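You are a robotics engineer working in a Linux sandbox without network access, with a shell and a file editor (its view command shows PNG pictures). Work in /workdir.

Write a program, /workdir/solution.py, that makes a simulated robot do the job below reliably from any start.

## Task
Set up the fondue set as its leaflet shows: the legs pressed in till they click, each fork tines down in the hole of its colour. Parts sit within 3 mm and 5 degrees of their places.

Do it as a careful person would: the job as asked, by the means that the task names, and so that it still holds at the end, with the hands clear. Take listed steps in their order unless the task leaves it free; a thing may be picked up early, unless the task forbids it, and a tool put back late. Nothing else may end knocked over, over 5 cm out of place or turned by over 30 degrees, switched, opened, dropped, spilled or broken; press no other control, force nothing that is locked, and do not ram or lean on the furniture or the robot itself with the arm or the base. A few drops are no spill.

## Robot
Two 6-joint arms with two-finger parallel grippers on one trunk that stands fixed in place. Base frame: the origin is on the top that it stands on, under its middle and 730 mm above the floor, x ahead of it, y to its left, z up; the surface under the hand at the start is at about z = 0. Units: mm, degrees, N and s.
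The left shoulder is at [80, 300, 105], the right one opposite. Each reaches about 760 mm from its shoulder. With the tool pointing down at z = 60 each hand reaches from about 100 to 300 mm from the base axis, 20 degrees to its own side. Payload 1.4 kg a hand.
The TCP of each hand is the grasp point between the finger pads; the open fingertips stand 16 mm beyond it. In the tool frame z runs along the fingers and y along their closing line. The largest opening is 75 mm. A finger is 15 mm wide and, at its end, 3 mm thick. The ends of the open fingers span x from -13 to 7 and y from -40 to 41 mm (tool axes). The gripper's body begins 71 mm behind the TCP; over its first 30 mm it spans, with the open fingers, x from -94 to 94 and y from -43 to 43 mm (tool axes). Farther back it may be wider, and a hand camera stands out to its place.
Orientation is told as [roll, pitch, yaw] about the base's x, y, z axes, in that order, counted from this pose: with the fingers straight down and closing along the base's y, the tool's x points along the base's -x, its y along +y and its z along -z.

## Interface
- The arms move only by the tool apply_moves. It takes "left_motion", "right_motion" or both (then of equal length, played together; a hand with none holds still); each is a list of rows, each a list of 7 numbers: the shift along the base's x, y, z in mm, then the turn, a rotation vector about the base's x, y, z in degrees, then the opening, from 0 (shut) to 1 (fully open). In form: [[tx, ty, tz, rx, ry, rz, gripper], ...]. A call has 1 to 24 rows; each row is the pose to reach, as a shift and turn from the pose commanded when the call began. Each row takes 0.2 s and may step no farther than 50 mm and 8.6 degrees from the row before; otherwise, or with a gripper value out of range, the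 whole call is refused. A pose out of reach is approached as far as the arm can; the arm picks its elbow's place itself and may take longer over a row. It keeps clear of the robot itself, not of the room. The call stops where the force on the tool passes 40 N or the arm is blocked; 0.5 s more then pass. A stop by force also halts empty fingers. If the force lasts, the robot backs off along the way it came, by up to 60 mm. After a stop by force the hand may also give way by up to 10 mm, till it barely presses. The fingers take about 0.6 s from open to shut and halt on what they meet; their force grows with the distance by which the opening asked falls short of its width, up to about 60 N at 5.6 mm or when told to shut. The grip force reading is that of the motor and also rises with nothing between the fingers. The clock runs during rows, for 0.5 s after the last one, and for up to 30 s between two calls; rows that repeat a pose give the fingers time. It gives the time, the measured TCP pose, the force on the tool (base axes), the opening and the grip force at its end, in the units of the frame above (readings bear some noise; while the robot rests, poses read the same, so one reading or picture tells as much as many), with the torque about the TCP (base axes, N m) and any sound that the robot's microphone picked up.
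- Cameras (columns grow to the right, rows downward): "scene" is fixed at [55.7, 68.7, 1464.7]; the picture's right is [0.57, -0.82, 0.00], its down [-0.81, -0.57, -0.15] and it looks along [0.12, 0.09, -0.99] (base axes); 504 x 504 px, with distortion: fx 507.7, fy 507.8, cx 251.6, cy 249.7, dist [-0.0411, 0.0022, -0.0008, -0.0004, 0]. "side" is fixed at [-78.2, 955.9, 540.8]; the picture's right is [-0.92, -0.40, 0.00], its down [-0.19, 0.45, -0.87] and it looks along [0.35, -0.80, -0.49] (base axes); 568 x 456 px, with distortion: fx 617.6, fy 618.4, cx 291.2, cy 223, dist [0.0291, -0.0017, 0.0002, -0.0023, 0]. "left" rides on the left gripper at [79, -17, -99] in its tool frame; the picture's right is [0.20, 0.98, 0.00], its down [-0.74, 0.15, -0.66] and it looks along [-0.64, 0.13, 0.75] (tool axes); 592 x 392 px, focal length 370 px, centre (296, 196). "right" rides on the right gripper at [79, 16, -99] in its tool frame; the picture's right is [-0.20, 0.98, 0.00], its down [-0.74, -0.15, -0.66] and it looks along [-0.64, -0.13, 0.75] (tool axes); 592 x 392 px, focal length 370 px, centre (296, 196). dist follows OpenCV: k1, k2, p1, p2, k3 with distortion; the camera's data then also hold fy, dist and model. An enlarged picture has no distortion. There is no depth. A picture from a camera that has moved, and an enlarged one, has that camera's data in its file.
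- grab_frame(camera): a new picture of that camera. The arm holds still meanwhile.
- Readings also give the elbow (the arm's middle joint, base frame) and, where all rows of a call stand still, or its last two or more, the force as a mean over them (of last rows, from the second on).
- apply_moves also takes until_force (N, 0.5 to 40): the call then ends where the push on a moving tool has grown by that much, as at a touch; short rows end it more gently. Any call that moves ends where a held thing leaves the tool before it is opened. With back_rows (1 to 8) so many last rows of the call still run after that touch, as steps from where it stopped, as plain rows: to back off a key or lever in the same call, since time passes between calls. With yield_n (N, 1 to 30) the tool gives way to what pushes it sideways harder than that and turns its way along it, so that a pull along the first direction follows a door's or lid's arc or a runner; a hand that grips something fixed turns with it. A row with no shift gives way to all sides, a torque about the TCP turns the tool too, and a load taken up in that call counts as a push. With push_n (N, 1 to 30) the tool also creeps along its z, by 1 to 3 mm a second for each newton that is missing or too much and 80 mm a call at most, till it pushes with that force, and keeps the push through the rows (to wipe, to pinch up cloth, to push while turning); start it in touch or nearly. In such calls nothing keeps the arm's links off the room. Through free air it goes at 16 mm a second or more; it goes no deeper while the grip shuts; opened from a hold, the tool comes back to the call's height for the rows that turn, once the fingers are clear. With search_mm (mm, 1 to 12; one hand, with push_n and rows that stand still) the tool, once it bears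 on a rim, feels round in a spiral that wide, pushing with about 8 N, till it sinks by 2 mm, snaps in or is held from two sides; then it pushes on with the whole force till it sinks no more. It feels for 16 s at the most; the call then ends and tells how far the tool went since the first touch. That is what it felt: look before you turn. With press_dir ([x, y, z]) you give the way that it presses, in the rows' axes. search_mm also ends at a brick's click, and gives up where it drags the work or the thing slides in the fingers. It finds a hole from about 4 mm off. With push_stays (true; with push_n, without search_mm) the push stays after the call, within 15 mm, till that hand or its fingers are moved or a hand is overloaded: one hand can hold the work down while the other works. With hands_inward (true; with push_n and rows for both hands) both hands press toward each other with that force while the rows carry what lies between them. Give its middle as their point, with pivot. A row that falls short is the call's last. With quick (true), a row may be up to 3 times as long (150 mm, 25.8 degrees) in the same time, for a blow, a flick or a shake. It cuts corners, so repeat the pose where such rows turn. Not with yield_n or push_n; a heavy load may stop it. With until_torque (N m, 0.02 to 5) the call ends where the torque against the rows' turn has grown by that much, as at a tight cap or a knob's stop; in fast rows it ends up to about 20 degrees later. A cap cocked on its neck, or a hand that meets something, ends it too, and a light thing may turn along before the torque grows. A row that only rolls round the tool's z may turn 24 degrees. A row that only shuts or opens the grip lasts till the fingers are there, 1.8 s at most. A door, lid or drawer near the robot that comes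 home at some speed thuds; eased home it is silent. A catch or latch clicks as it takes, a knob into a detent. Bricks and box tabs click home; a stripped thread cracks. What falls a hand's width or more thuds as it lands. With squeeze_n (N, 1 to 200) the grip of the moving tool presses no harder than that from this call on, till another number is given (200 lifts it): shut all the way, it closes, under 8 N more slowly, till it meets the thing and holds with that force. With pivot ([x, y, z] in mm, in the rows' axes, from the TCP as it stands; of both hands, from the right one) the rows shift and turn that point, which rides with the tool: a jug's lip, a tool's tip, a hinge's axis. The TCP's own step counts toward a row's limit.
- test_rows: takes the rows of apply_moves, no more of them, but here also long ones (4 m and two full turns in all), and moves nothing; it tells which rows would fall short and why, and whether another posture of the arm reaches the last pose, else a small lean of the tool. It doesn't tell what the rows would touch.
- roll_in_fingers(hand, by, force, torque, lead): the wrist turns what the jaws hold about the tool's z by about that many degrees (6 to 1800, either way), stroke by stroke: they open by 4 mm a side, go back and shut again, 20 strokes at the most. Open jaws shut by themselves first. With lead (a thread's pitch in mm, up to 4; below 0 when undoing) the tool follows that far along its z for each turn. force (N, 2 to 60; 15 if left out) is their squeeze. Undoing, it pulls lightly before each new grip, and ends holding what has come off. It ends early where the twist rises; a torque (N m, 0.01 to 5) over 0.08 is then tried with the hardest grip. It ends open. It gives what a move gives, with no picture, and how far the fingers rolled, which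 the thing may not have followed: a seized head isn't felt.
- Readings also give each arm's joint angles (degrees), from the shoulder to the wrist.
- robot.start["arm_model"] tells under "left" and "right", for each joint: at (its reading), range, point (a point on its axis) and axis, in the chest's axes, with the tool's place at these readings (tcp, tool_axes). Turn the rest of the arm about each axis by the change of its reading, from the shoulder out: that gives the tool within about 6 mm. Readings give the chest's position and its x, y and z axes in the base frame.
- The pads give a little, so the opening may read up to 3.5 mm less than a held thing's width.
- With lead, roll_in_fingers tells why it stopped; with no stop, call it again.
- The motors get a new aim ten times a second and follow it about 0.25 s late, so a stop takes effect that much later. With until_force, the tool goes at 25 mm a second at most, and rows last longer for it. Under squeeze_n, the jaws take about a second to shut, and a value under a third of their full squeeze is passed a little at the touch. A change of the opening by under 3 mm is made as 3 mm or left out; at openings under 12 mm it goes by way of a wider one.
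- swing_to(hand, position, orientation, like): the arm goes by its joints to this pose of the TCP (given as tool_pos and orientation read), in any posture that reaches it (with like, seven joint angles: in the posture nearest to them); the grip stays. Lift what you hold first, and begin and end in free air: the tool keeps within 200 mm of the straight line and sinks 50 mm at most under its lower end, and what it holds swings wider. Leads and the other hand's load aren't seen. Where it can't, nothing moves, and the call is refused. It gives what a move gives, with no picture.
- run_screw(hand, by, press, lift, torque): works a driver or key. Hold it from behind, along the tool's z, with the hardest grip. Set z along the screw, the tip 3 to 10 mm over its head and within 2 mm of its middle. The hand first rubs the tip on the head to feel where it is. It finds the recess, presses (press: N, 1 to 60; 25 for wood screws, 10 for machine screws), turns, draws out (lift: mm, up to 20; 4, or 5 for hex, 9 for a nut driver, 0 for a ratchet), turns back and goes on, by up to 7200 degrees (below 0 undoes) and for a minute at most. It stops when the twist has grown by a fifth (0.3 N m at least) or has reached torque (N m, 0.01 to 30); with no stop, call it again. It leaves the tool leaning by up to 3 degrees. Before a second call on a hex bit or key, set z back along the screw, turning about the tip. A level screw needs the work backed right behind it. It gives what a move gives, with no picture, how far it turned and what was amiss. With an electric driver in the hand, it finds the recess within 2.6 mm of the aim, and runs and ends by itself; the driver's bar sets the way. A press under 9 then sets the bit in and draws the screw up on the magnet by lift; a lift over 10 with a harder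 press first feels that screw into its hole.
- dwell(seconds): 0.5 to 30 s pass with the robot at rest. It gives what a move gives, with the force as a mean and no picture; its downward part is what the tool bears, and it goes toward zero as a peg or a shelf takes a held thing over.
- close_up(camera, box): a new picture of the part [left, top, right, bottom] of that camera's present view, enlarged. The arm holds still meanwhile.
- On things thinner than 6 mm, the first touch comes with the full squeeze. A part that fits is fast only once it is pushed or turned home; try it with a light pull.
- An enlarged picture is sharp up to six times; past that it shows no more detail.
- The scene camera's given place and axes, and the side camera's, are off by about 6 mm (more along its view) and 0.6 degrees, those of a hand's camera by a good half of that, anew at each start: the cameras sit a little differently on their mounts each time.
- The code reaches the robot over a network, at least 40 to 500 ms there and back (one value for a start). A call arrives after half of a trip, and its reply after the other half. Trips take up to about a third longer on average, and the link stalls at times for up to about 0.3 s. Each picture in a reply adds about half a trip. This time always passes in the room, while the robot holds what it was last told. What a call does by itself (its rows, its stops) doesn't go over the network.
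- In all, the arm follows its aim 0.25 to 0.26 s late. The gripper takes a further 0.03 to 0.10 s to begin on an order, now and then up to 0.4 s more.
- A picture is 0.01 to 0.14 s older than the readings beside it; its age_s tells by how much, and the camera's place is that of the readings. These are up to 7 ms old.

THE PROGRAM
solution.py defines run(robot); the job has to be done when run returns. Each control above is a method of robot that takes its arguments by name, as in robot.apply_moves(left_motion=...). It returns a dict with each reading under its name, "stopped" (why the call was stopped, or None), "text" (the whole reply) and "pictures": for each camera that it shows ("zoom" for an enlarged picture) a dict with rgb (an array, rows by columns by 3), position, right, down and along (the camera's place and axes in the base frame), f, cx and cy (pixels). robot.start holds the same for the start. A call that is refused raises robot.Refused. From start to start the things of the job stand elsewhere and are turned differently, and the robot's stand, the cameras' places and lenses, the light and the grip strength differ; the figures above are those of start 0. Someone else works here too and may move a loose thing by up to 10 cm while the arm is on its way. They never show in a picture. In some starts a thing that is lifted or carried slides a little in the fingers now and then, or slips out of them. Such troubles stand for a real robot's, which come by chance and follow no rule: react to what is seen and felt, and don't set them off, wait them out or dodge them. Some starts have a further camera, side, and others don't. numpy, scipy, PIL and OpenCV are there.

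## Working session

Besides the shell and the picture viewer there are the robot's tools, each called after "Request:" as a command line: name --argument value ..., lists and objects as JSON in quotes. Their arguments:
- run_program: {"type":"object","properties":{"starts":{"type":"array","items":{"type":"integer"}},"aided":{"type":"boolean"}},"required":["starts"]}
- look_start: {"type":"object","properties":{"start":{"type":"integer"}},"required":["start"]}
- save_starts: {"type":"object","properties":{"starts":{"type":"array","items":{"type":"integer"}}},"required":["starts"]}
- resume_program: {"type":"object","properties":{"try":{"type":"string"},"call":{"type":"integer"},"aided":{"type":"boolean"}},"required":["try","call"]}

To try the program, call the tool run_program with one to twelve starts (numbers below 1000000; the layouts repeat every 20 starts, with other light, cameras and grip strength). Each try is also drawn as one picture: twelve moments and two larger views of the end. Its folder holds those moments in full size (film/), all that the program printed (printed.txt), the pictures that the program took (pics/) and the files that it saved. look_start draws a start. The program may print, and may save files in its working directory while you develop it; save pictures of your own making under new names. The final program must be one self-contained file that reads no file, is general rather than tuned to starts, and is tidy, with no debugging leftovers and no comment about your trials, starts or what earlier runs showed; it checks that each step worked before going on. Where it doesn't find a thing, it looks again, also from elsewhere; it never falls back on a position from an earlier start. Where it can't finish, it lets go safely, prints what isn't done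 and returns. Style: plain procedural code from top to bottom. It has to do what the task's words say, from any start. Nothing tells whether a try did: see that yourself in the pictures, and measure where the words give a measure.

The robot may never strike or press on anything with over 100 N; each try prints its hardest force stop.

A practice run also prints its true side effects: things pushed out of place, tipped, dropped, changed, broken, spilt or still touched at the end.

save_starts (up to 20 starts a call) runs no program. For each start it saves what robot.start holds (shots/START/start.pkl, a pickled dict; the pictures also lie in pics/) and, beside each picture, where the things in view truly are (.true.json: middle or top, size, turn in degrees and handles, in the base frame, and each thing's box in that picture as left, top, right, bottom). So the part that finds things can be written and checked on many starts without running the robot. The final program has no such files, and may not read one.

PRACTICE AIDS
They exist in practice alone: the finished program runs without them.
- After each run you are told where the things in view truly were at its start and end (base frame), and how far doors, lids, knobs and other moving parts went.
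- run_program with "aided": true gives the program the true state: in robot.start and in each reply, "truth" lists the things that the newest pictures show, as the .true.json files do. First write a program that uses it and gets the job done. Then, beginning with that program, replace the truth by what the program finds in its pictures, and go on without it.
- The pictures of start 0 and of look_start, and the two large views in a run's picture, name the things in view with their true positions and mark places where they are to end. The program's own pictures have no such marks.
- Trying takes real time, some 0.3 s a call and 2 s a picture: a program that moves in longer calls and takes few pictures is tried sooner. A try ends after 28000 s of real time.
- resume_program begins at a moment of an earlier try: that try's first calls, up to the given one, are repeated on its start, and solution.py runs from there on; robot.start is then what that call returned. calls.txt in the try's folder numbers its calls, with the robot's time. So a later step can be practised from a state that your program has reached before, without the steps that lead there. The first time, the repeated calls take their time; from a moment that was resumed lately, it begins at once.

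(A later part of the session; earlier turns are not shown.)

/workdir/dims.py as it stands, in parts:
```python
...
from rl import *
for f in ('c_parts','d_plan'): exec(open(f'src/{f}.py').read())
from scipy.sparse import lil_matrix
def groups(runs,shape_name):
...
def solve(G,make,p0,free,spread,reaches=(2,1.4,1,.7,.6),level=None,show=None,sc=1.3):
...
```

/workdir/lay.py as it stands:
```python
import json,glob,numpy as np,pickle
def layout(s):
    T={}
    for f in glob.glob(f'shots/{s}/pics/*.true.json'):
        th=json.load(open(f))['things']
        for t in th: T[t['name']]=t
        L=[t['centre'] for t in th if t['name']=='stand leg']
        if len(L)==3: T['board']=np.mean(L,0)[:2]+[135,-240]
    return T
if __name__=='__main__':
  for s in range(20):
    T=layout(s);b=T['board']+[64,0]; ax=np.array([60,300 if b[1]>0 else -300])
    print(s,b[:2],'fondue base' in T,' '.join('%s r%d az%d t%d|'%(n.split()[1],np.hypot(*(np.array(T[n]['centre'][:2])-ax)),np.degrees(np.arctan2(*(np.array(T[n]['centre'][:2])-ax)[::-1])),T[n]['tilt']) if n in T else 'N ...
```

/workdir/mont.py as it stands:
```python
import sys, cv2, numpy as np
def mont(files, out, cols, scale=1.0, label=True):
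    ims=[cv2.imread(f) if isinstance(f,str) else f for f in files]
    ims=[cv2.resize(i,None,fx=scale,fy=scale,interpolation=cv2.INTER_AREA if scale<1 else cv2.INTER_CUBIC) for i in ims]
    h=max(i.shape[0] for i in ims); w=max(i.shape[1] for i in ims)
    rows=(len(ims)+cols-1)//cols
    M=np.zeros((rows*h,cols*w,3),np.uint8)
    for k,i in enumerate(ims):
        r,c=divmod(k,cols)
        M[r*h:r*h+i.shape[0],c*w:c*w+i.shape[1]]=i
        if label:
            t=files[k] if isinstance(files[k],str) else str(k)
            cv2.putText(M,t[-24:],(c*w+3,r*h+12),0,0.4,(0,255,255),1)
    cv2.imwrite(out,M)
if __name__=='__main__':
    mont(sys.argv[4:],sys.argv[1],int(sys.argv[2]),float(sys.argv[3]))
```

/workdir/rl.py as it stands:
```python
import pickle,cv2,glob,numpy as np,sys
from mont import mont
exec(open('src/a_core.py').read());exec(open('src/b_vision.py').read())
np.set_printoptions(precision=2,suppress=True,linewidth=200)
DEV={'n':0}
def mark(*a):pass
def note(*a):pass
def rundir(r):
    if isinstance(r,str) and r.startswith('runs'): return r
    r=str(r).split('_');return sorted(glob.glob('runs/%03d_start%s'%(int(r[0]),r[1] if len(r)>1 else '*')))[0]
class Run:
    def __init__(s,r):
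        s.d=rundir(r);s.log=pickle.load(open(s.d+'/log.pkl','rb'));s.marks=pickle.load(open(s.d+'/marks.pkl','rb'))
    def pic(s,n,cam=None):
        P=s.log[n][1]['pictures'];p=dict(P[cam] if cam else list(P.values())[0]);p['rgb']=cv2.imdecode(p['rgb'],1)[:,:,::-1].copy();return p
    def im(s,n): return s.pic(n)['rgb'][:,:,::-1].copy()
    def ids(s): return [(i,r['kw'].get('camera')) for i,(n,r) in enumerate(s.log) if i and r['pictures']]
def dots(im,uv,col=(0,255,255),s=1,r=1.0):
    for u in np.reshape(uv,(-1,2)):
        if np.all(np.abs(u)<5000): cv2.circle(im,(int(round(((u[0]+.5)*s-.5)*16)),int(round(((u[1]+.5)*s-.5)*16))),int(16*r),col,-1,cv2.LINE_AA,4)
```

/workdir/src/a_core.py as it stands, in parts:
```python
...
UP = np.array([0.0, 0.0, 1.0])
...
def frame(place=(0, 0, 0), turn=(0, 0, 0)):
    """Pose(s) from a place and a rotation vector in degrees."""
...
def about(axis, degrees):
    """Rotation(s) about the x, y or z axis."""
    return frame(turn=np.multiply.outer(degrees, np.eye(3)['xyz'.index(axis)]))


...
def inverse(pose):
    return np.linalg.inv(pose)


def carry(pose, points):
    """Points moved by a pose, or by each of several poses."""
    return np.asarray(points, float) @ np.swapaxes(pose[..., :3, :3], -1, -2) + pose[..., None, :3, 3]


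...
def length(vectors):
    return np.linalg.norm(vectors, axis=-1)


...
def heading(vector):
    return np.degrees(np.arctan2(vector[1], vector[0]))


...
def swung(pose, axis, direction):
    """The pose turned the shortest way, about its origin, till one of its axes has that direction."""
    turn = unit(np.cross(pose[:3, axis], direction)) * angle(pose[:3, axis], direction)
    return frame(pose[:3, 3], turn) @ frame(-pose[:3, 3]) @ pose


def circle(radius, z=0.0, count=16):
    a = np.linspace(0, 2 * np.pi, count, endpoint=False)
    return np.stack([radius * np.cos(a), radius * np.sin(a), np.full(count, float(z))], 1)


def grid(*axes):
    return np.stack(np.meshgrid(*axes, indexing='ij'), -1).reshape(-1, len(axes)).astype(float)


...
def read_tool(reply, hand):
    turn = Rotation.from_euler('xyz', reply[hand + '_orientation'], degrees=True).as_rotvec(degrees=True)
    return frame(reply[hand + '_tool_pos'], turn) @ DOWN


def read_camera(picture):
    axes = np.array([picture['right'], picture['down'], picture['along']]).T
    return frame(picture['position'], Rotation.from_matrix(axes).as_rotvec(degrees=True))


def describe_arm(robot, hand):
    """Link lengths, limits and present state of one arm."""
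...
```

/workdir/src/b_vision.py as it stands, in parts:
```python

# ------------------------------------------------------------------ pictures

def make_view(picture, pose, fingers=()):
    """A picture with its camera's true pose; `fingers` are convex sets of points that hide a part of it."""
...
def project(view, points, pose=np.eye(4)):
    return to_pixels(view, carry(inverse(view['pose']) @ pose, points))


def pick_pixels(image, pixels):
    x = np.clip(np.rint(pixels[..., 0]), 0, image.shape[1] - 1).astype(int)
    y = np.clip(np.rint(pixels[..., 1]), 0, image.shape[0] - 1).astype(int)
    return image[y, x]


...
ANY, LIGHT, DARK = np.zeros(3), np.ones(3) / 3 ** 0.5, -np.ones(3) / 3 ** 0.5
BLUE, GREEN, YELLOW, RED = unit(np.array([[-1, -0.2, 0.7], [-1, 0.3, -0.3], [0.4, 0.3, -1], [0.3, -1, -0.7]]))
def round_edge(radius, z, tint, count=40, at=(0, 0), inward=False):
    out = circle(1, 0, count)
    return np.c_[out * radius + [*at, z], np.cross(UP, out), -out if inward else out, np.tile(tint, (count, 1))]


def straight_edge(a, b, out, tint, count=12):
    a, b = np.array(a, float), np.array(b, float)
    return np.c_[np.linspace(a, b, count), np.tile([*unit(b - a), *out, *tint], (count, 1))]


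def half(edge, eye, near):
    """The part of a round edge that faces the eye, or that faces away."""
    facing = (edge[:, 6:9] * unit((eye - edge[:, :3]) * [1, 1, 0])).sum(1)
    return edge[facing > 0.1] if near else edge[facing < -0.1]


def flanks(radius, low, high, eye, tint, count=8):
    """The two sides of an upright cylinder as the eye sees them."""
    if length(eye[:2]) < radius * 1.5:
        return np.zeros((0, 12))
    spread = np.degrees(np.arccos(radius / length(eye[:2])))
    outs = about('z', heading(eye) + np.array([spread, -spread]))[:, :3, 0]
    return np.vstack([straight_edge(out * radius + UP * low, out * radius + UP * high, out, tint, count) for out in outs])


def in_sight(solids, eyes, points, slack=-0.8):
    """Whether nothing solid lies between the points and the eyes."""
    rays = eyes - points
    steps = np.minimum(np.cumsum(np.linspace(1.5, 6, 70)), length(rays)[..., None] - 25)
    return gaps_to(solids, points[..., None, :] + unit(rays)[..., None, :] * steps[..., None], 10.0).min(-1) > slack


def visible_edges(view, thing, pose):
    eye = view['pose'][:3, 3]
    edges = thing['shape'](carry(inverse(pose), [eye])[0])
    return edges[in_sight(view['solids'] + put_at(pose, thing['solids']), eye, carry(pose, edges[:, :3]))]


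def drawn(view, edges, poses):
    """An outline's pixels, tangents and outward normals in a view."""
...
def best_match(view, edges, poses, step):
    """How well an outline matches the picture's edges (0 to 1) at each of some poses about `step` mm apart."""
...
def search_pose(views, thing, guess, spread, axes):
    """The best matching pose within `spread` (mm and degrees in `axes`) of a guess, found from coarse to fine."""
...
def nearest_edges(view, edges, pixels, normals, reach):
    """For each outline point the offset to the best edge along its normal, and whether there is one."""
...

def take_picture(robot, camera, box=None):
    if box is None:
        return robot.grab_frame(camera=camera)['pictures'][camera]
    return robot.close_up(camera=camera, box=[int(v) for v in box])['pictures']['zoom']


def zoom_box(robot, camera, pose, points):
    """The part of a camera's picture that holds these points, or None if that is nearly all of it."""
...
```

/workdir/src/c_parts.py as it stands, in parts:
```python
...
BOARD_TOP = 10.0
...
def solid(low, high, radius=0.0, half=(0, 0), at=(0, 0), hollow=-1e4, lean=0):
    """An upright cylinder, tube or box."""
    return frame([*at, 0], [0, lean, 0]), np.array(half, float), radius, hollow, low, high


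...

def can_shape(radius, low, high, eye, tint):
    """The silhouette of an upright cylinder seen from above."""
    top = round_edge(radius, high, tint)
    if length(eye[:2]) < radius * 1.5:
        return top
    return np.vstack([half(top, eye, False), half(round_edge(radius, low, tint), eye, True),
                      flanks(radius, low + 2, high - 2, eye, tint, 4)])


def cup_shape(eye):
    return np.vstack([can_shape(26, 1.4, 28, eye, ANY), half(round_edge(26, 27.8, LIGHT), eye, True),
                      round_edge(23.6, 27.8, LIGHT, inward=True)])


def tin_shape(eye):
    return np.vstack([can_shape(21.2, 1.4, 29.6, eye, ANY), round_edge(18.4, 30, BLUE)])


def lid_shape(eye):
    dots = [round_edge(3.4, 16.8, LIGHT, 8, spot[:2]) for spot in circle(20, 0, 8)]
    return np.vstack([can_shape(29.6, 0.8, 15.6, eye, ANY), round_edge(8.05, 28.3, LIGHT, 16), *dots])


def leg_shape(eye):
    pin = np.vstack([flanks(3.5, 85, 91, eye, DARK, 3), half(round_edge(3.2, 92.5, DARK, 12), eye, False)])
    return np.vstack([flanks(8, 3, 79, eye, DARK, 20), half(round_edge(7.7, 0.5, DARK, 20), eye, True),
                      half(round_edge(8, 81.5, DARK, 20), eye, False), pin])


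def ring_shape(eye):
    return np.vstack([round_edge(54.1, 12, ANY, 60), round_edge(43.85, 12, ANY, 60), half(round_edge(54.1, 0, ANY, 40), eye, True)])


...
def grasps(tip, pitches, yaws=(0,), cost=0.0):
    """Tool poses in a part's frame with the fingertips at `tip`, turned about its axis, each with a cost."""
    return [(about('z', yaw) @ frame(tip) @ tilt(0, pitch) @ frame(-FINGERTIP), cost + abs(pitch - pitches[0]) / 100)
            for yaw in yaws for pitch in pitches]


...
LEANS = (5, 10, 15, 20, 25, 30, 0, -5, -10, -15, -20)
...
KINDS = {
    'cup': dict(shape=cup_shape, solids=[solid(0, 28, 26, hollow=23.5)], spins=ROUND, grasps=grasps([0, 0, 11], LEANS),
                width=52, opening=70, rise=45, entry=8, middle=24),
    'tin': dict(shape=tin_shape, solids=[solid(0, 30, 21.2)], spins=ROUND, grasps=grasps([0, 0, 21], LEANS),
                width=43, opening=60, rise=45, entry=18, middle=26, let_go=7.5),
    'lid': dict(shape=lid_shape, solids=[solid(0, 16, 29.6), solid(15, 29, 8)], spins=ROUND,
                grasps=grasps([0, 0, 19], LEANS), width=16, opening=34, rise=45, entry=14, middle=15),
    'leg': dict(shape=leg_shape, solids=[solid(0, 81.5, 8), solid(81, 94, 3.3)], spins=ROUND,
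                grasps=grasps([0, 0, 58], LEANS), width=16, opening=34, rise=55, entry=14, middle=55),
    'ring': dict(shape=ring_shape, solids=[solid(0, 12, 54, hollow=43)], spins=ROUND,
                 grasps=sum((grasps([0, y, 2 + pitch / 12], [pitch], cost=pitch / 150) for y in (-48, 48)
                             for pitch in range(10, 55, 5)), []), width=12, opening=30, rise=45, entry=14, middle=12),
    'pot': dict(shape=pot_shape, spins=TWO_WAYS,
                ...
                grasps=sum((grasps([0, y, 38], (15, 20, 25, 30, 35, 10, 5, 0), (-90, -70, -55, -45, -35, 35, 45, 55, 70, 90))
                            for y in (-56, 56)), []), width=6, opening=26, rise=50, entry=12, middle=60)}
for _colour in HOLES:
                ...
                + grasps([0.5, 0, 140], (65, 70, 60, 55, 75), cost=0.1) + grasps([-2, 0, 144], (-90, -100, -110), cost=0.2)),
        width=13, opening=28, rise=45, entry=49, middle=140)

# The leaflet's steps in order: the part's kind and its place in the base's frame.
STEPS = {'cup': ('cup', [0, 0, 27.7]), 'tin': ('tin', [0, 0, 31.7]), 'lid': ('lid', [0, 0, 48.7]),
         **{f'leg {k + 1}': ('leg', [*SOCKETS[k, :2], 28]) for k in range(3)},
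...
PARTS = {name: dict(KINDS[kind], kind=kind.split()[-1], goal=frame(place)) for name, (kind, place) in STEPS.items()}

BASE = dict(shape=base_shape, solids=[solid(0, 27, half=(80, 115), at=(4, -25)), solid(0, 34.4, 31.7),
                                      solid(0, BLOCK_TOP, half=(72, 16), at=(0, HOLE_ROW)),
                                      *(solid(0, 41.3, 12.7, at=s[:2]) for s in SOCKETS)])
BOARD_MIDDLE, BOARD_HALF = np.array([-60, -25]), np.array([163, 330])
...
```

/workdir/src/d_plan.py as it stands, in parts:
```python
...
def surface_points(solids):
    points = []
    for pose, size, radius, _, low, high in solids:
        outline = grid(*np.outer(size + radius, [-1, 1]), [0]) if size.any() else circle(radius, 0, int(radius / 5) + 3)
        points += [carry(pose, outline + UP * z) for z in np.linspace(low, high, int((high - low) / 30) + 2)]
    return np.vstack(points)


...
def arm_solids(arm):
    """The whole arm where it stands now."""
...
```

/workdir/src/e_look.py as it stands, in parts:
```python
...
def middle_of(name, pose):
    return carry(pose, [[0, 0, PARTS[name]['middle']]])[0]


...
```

View /workdir/v/a.png

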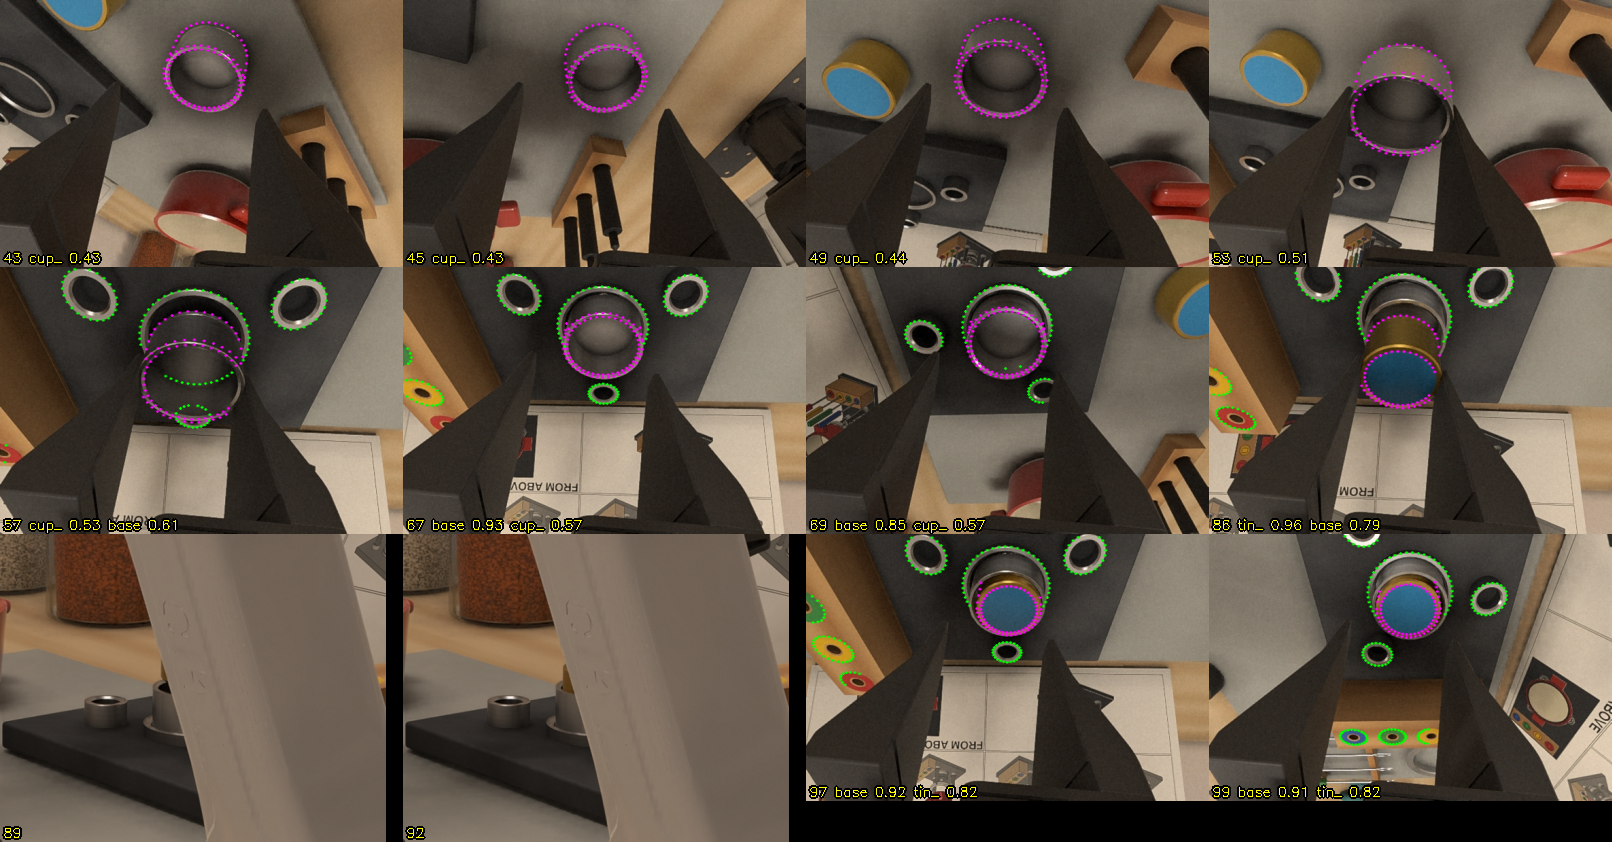

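```bash
cd /workdir; cat > t5.py <<'E'
from dims import *
N=lambda e,eye:half(e,eye,True);F=lambda e,eye:half(e,eye,False)
RUNS=['12_5','12_14','12_1'];ims=[]
def cup(p,eye):
    return dict(top_near=N(round_edge(p['ro1'],p['zt'],LIGHT),eye),top_far=F(round_edge(p['ro'],p['zt'],ANY),eye),bot=N(round_edge(26,p['zb'],ANY),eye),
      in_near=N(round_edge(p['ri1'],p['zt'],LIGHT,inward=True),eye),in_far=F(round_edge(p['ri'],p['zt'],LIGHT,inward=True),eye),floor=F(round_edge(p['rf'],p['zf'],LIGHT),eye)[4:-4] if 0 else F(round_edge(p['rf'],p['zf'],LIGHT),eye),fl=flanks(26,3,25,eye,ANY,5))
G=[(vs,swung(P,2,UP)) for vs,P in groups(RUNS,'cup_shape') if vs[0]['id'][1]<51]
G=[(vs,frame(carry(P0,[[0,0,26]])[0]-carry(P,[[0,0,26]])[0])@P) for (vs,P),(_,P0) in zip(G,[g for g in groups(RUNS,'cup_shape') if g[0][0]['id'][1]<51])]
ims+=solve(G,cup,dict(ro=26,ro1=26,zt=28,zb=1,ri=23.5,ri1=23.5,rf=23.5,zf=4),dict(ro=.05,ro1=.5,zt=.05,zb=1,ri=1,ri1=1,rf=.3,zf=1.5),[3,3,3,.1,.1,1],(1.5,1.2,1,.7,.6),show=[('12_5',46),('12_14',49),('12_1',46),('12_5',50)],sc=3)[2]
def leg(p,eye):
    return dict(fl=flanks(p['r'],3,79,eye,DARK,20),foot=N(round_edge(p['rb'],p['zb'],DARK,20),eye),sh=F(round_edge(p['r'],p['zs'],DARK,20),eye),pin=flanks(p['rp'],85,91,eye,DARK,3),tip=F(round_edge(p['rt'],p['zt'],DARK,12),eye))
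G=[g for g in groups(RUNS,'leg_shape') if g[0][0]['force']>20 and g[1][2,3]>55 and g[1][0,3]<260]
print([g[0][0]['id'] for g in G])
ims+=solve(G,leg,dict(r=8,rb=7.7,zb=.5,zs=81.5,rp=3.5,rt=3.2,zt=92.5),dict(r=.03,rb=1,zb=1,zs=1,rp=.5,rt=1,zt=1),[2,2,2,.5,.5,1],(1.5,1.2,1,.7,.6),show=[('12_5',136),('12_5',168)]+[g[0][0]['id'] for g in G[2:4]],sc=2.2)[2]
mont(ims,'v/a.png',4,1,False)
E
python3 t5.py
```

```text
{'ro': 25.92, 'ro1': 26.01, 'zt': 28.0, 'zb': 0.5, 'ri': 23.88, 'ri1': 24.2, 'rf': 22.48, 'zf': 1.54}
  top_near n=205 good=0.48 median=0.00
  top_far  n=295 good=0.77 median=-0.02
  bot      n=211 good=0.34 median=-0.07
  in_near  n=295 good=0.59 median=0.01
  in_far   n=210 good=0.69 median=0.01
  floor    n=304 good=0.25 median=-0.11
  fl       n=131 good=0.47 median=-0.16
[('12_5', 136), ('12_5', 168), ('12_14', 141), ('12_14', 174), ('12_14', 232), ('12_1', 141), ('12_1', 172)]
{'r': 7.97, 'rb': 7.97, 'zb': -0.19, 'zs': 80.64, 'rp': 3.41, 'rt': 2.43, 'zt': 93.21}
  fl       n=205 good=0.82 median=-0.02
  foot     n=61 good=1.00 median=-0.01
  sh       n=28 good=0.50 median=0.01
  pin      n=17 good=0.76 median=0.01
  tip      n=23 good=0.70 median=0.14
```

View /workdir/v/a.png

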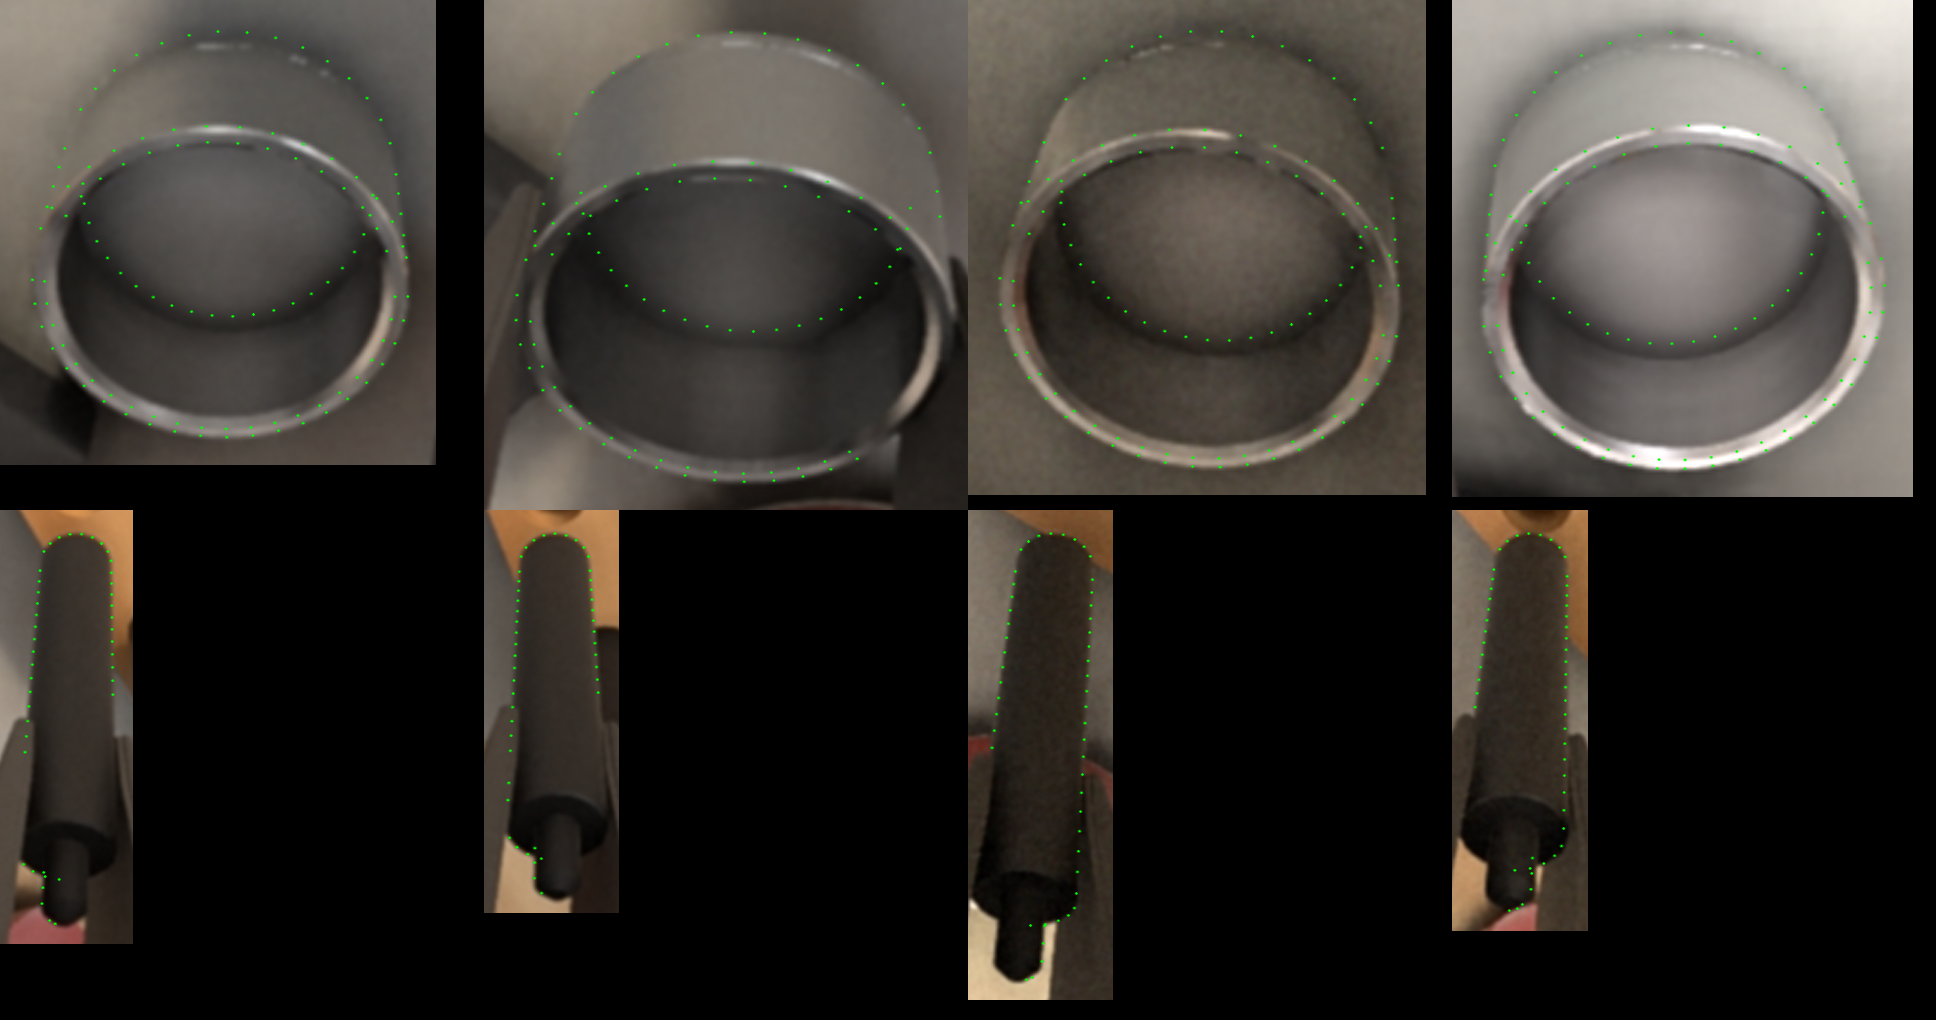

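```bash
cd /workdir; python3 - <<'E'
s=open('src/b_vision.py').read()
a=s.index("def flanks(");b=s.index("def in_sight")
s=s[:a]+'''def can_edge(radius, low, high, eye, tint, counts=(40, 4), ends=(-1, 1)):
    """The silhouette of a cylinder round the z axis: its two sides and the arcs of its ends."""
    if length(eye[:2]) < radius * 1.5:
        return round_edge(radius, high if eye[2] > high else low, tint, counts[0])
    spread = np.degrees(np.arccos(radius / length(eye[:2])))
    rows = [straight_edge(out * radius + UP * (low + 2.5), out * radius + UP * (high - 2.5), out, tint, counts[1])
            for out in about('z', heading(eye) + np.array([spread, -spread]))[:, :3, 0]]
    for end in ends:
        z = high if end > 0 else low
        rows.append(half(round_edge(radius, z, tint, counts[0]), eye, (eye[2] - z) * end < 0))
        rows[-1][:, 8] = end
    return np.vstack(rows)


'''+s[b:]
s=s.replace('''def take_picture(''','''def outline_length(view, thing, pose):
    """A measure of how many pixels of a thing's outline lie on edges."""
    edges = visible_edges(view, thing, pose)
    pixels, _, normals = drawn(view, edges, pose)
    offsets, found = nearest_edges(view, edges, pixels, normals, 2)
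    stretch = length(project(view, edges[:, :3] + edges[:, 3:6], pose) - pixels)
    return (stretch * found * pick_pixels(view['clear'], pixels) / (1 + offsets ** 2)).sum() + 1


def take_picture(''')
open('src/b_vision.py','w').write(s)
s=open('src/c_parts.py').read()
a=s.index("def can_shape(");b=s.index("def ring_shape")
s=s[:a]+'''def cup_shape(eye):
    return np.vstack([can_edge(26, 1.2, 27.5, eye, ANY), half(round_edge(26, 27.5, LIGHT), eye, True),
                      round_edge(23.5, 27.8, LIGHT, inward=True)])


def tin_shape(eye):
    return np.vstack([can_edge(21.2, 1.4, 29.6, eye, ANY), round_edge(18.4, 30, BLUE)])


def lid_shape(eye):
    dots = [round_edge(3.4, 16.8, LIGHT, 8, spot[:2]) for spot in circle(20, 0, 8)]
    return np.vstack([can_edge(29.6, 0.8, 15.6, eye, ANY), round_edge(8.05, 28.3, LIGHT, 16), *dots])


def leg_shape(eye):
    return np.vstack([can_edge(7.95, 0, 81, eye, DARK, (20, 20)), can_edge(3.3, 82, 92.7, eye, DARK, (12, 3), [1])])


'''+s[b:]
s=s.replace("solids=[solid(0, 28, 26, hollow=23.5)]","solids=[solid(0, 28, 26, hollow=23.5), solid(0, 3.5, 25)]")
s=s.replace("grasps=grasps([0, 0, 21], LEANS),","grasps=grasps([0, 0, 22], LEANS),").replace("entry=18, middle=26, let_go=7.5","entry=20, middle=26, let_go=4.5")
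s=s.replace("[0, 0, 27.7]","[0, 0, 27.3]")
# rests
s=s.replace("rise=45, entry=8, middle=24)","rise=45, entry=8, middle=18, rests=[(0, 18), (90, 26), (180, 10)])")
s=s.replace("entry=20, middle=26, let_go=4.5)","entry=20, middle=20, rests=[(0, 20), (90, 21.5), (180, 10)], let_go=4.5)")
s=s.replace("entry=14, middle=15)","entry=14, middle=15,\n                rests=[(0, 15), (180, 12)], yaws=(0, 15, 30))")
s=s.replace("entry=14, middle=55)","entry=14, middle=50,\n                rests=[(0, 52), (90, 8)])")
s=s.replace("entry=14, middle=12)","entry=14, middle=12,\n                 rests=[(0, 12)])")
s=s.replace("entry=12, middle=60)","entry=12, middle=60,\n                rests=[(0, 60)], yaws=range(0, 180, 10))")
s=s.replace("entry=49, middle=140)","entry=49, middle=140, rests=[(90, 11)])")
s=s.replace("BASE = dict(shape=base_shape, solids","BASE = dict(shape=base_shape, middle=0, yaws=range(0, 360, 5),\n            solids")
open('src/c_parts.py','w').write(s)
E
cat > src/f_find.py <<'E'


# ------------------------------------------------------------------ searching the table with the scene camera

def scene_views(job):
    """Enlarged pictures that together cover the table, each with the spots for which it counts."""
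    robot, views = job['robot'], []
    camera = read_camera(robot.start['pictures']['scene'])
    arms = [surface_points([part]) for arm in job['arms'] for part in arm_solids(arm)]
    for x, y in grid((170, 470), (-600, -300, 0, 300, 600)):
        box = zoom_box(robot, 'scene', camera, grid([x - 190, x + 190], [y - 190, y + 190], [20]))
        picture = take_picture(robot, 'scene', box)
        view = make_view(picture, read_camera(picture), arms)
        view['id'] = DEV['n']  # dbg
        spots = grid(np.arange(x - 150, x + 150, 4), np.arange(y - 150, y + 150, 4), [0])
        views.append(dict(view, spots=spots[pick_pixels(view['clear'], project(view, spots + UP * 20)) > 0]))
    return views


def resting(thing, rest, yaws):
    """Poses of a thing that leans by rest[0] degrees, with its middle rest[1] over the origin."""
    return frame(UP * rest[1]) @ about('z', np.array(yaws)) @ about('y', -rest[0]) @ frame(-UP * thing['middle'])


def sightings(views, thing, rest, count):
    """The best few places at which the views show something like a thing at rest: evidence, match and pose of each."""
    found, best = [], []
    for view in (view for view in views if len(view['spots'])):
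        for turn in resting(thing, rest, thing.get('yaws', [0]) if rest[0] != 90 else range(0, 360, 10)):
            poses = frame(view['spots']) @ turn
            edges = visible_edges(view, thing, frame(view['spots'].mean(0)) @ turn)
            poses = poses[np.argsort(-best_match(view, edges[::len(edges) // 14 + 1], poses, 4))[:150]]
            found += zip(best_match(view, edges, poses, 4), poses, [view] * len(poses))
    for _, pose, view in sorted(found, key=lambda entry: -entry[0]):
        middle = carry(pose, [UP * thing['middle']])[0]
        if all(length(middle - other) > 15 for other, *_ in best):
            pose, match = search_pose([view], thing, pose, [5, 5, 0, 0, 0, 8], frame(middle))
            best.append((middle, (match - 0.25) * len(visible_edges(view, thing, pose)), match, pose))
        if len(best) == count:
            break
    return sorted((entry[1:] for entry in best), key=lambda entry: -entry[0])
E
cat > t6.py <<'E'
from rl import *
import time
for f in ('c_parts','d_plan','e_look','f_find'): exec(open(f'src/{f}.py').read())
from lay import layout
def old_views(run):
    R=Run(run);views=[]
    class Rb: pass
    r=Rb(); r.start=dict(R.log[0][1]); r.start['pictures']={c:R.pic(0,c) for c in r.start['pictures']}
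    arms=[describe_arm(r,h) for h in('left','right')]
    for a in arms: a['reading']=read_tool(R.log[2][1],a['hand'])
    hide=[surface_points([p]) for a in arms for p in arm_solids(a)]
    for k,(x,y) in enumerate(grid((210,510),(-450,-150,150,450))):
        p=R.pic(3+k);v=make_view(p,read_camera(p),hide);v['id']=3+k
        spots=grid(np.arange(x-150,x+150,4),np.arange(y-150,y+150,4),[0])
        views.append(dict(v,spots=spots[pick_pixels(v['clear'],project(v,spots+UP*20))>0]))
    return views
if __name__=='__main__':
  for run in sys.argv[1:]:
    views=old_views(run);T=layout(int(run.split('_')[1])%20);b=T['board'];print('==',run,b+[60,25])
    t=time.time();S=sightings(views,BASE,(0,0),4);print('base %.1fs'%(time.time()-t),[(round(m,2),p[:2,3].round(),round(heading(p[:2,0]))) for e,m,p in S])
    base=S[0][2]
    for v in views:
        rel=carry(inverse(base),v['spots'])[:,:2]-BOARD_MIDDLE
        v['spots'][:,2]=BOARD_TOP*(np.abs(rel)<BOARD_HALF).all(1)
        v['spots']=v['spots'][(np.abs(rel[:,1])<430)&(rel[:,0]<190)]
    off=base[:2,3]-(b+[60,25])
    for name,tn in (('cup','burner cup'),('tin','fuel tin'),('lid','burner lid'),('ring','pot ring'),('pot','fondue pot'),('leg 1','stand leg'),('red fork',0),('yellow fork',0),('green fork',0),('blue fork',0)):
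        t=time.time();P=PARTS[name];S=sightings(views,P,P['rests'][0],5)
        tr=np.array(T[tn]['centre'][:2]) if tn else b+[-110,-175-42*['yellow','blue','red','green'].index(name.split()[0])]
        print(name,'%.1fs'%(time.time()-t),' '.join('%.2f%s'%(m,(middle_of(name,p)[:2]-off-tr).round().astype(int)) for e,m,p in S))
E
python3 t6.py 12_5 12_14 2>&1 | sed 's/array//g; s/np.float64//g'
```

```text
== 12_5 [380. 315.]
Traceback (most recent call last):
  File "/workdir/t6.py", line 20, in <module>
    t=time.time();S=sightings(views,BASE,(0,0),4);print('base %.1fs'%(time.time()-t),[(round(m,2),p[:2,3].round(),round(heading(p[:2,0]))) for e,m,p in S])
                    ~~~~~~~~~^^^^^^^^^^^^^^^^^^^^
  File "<string>", line 31, in sightings
  File "<string>", line 89, in visible_edges
NameError: name 'put_at' is not defined
```

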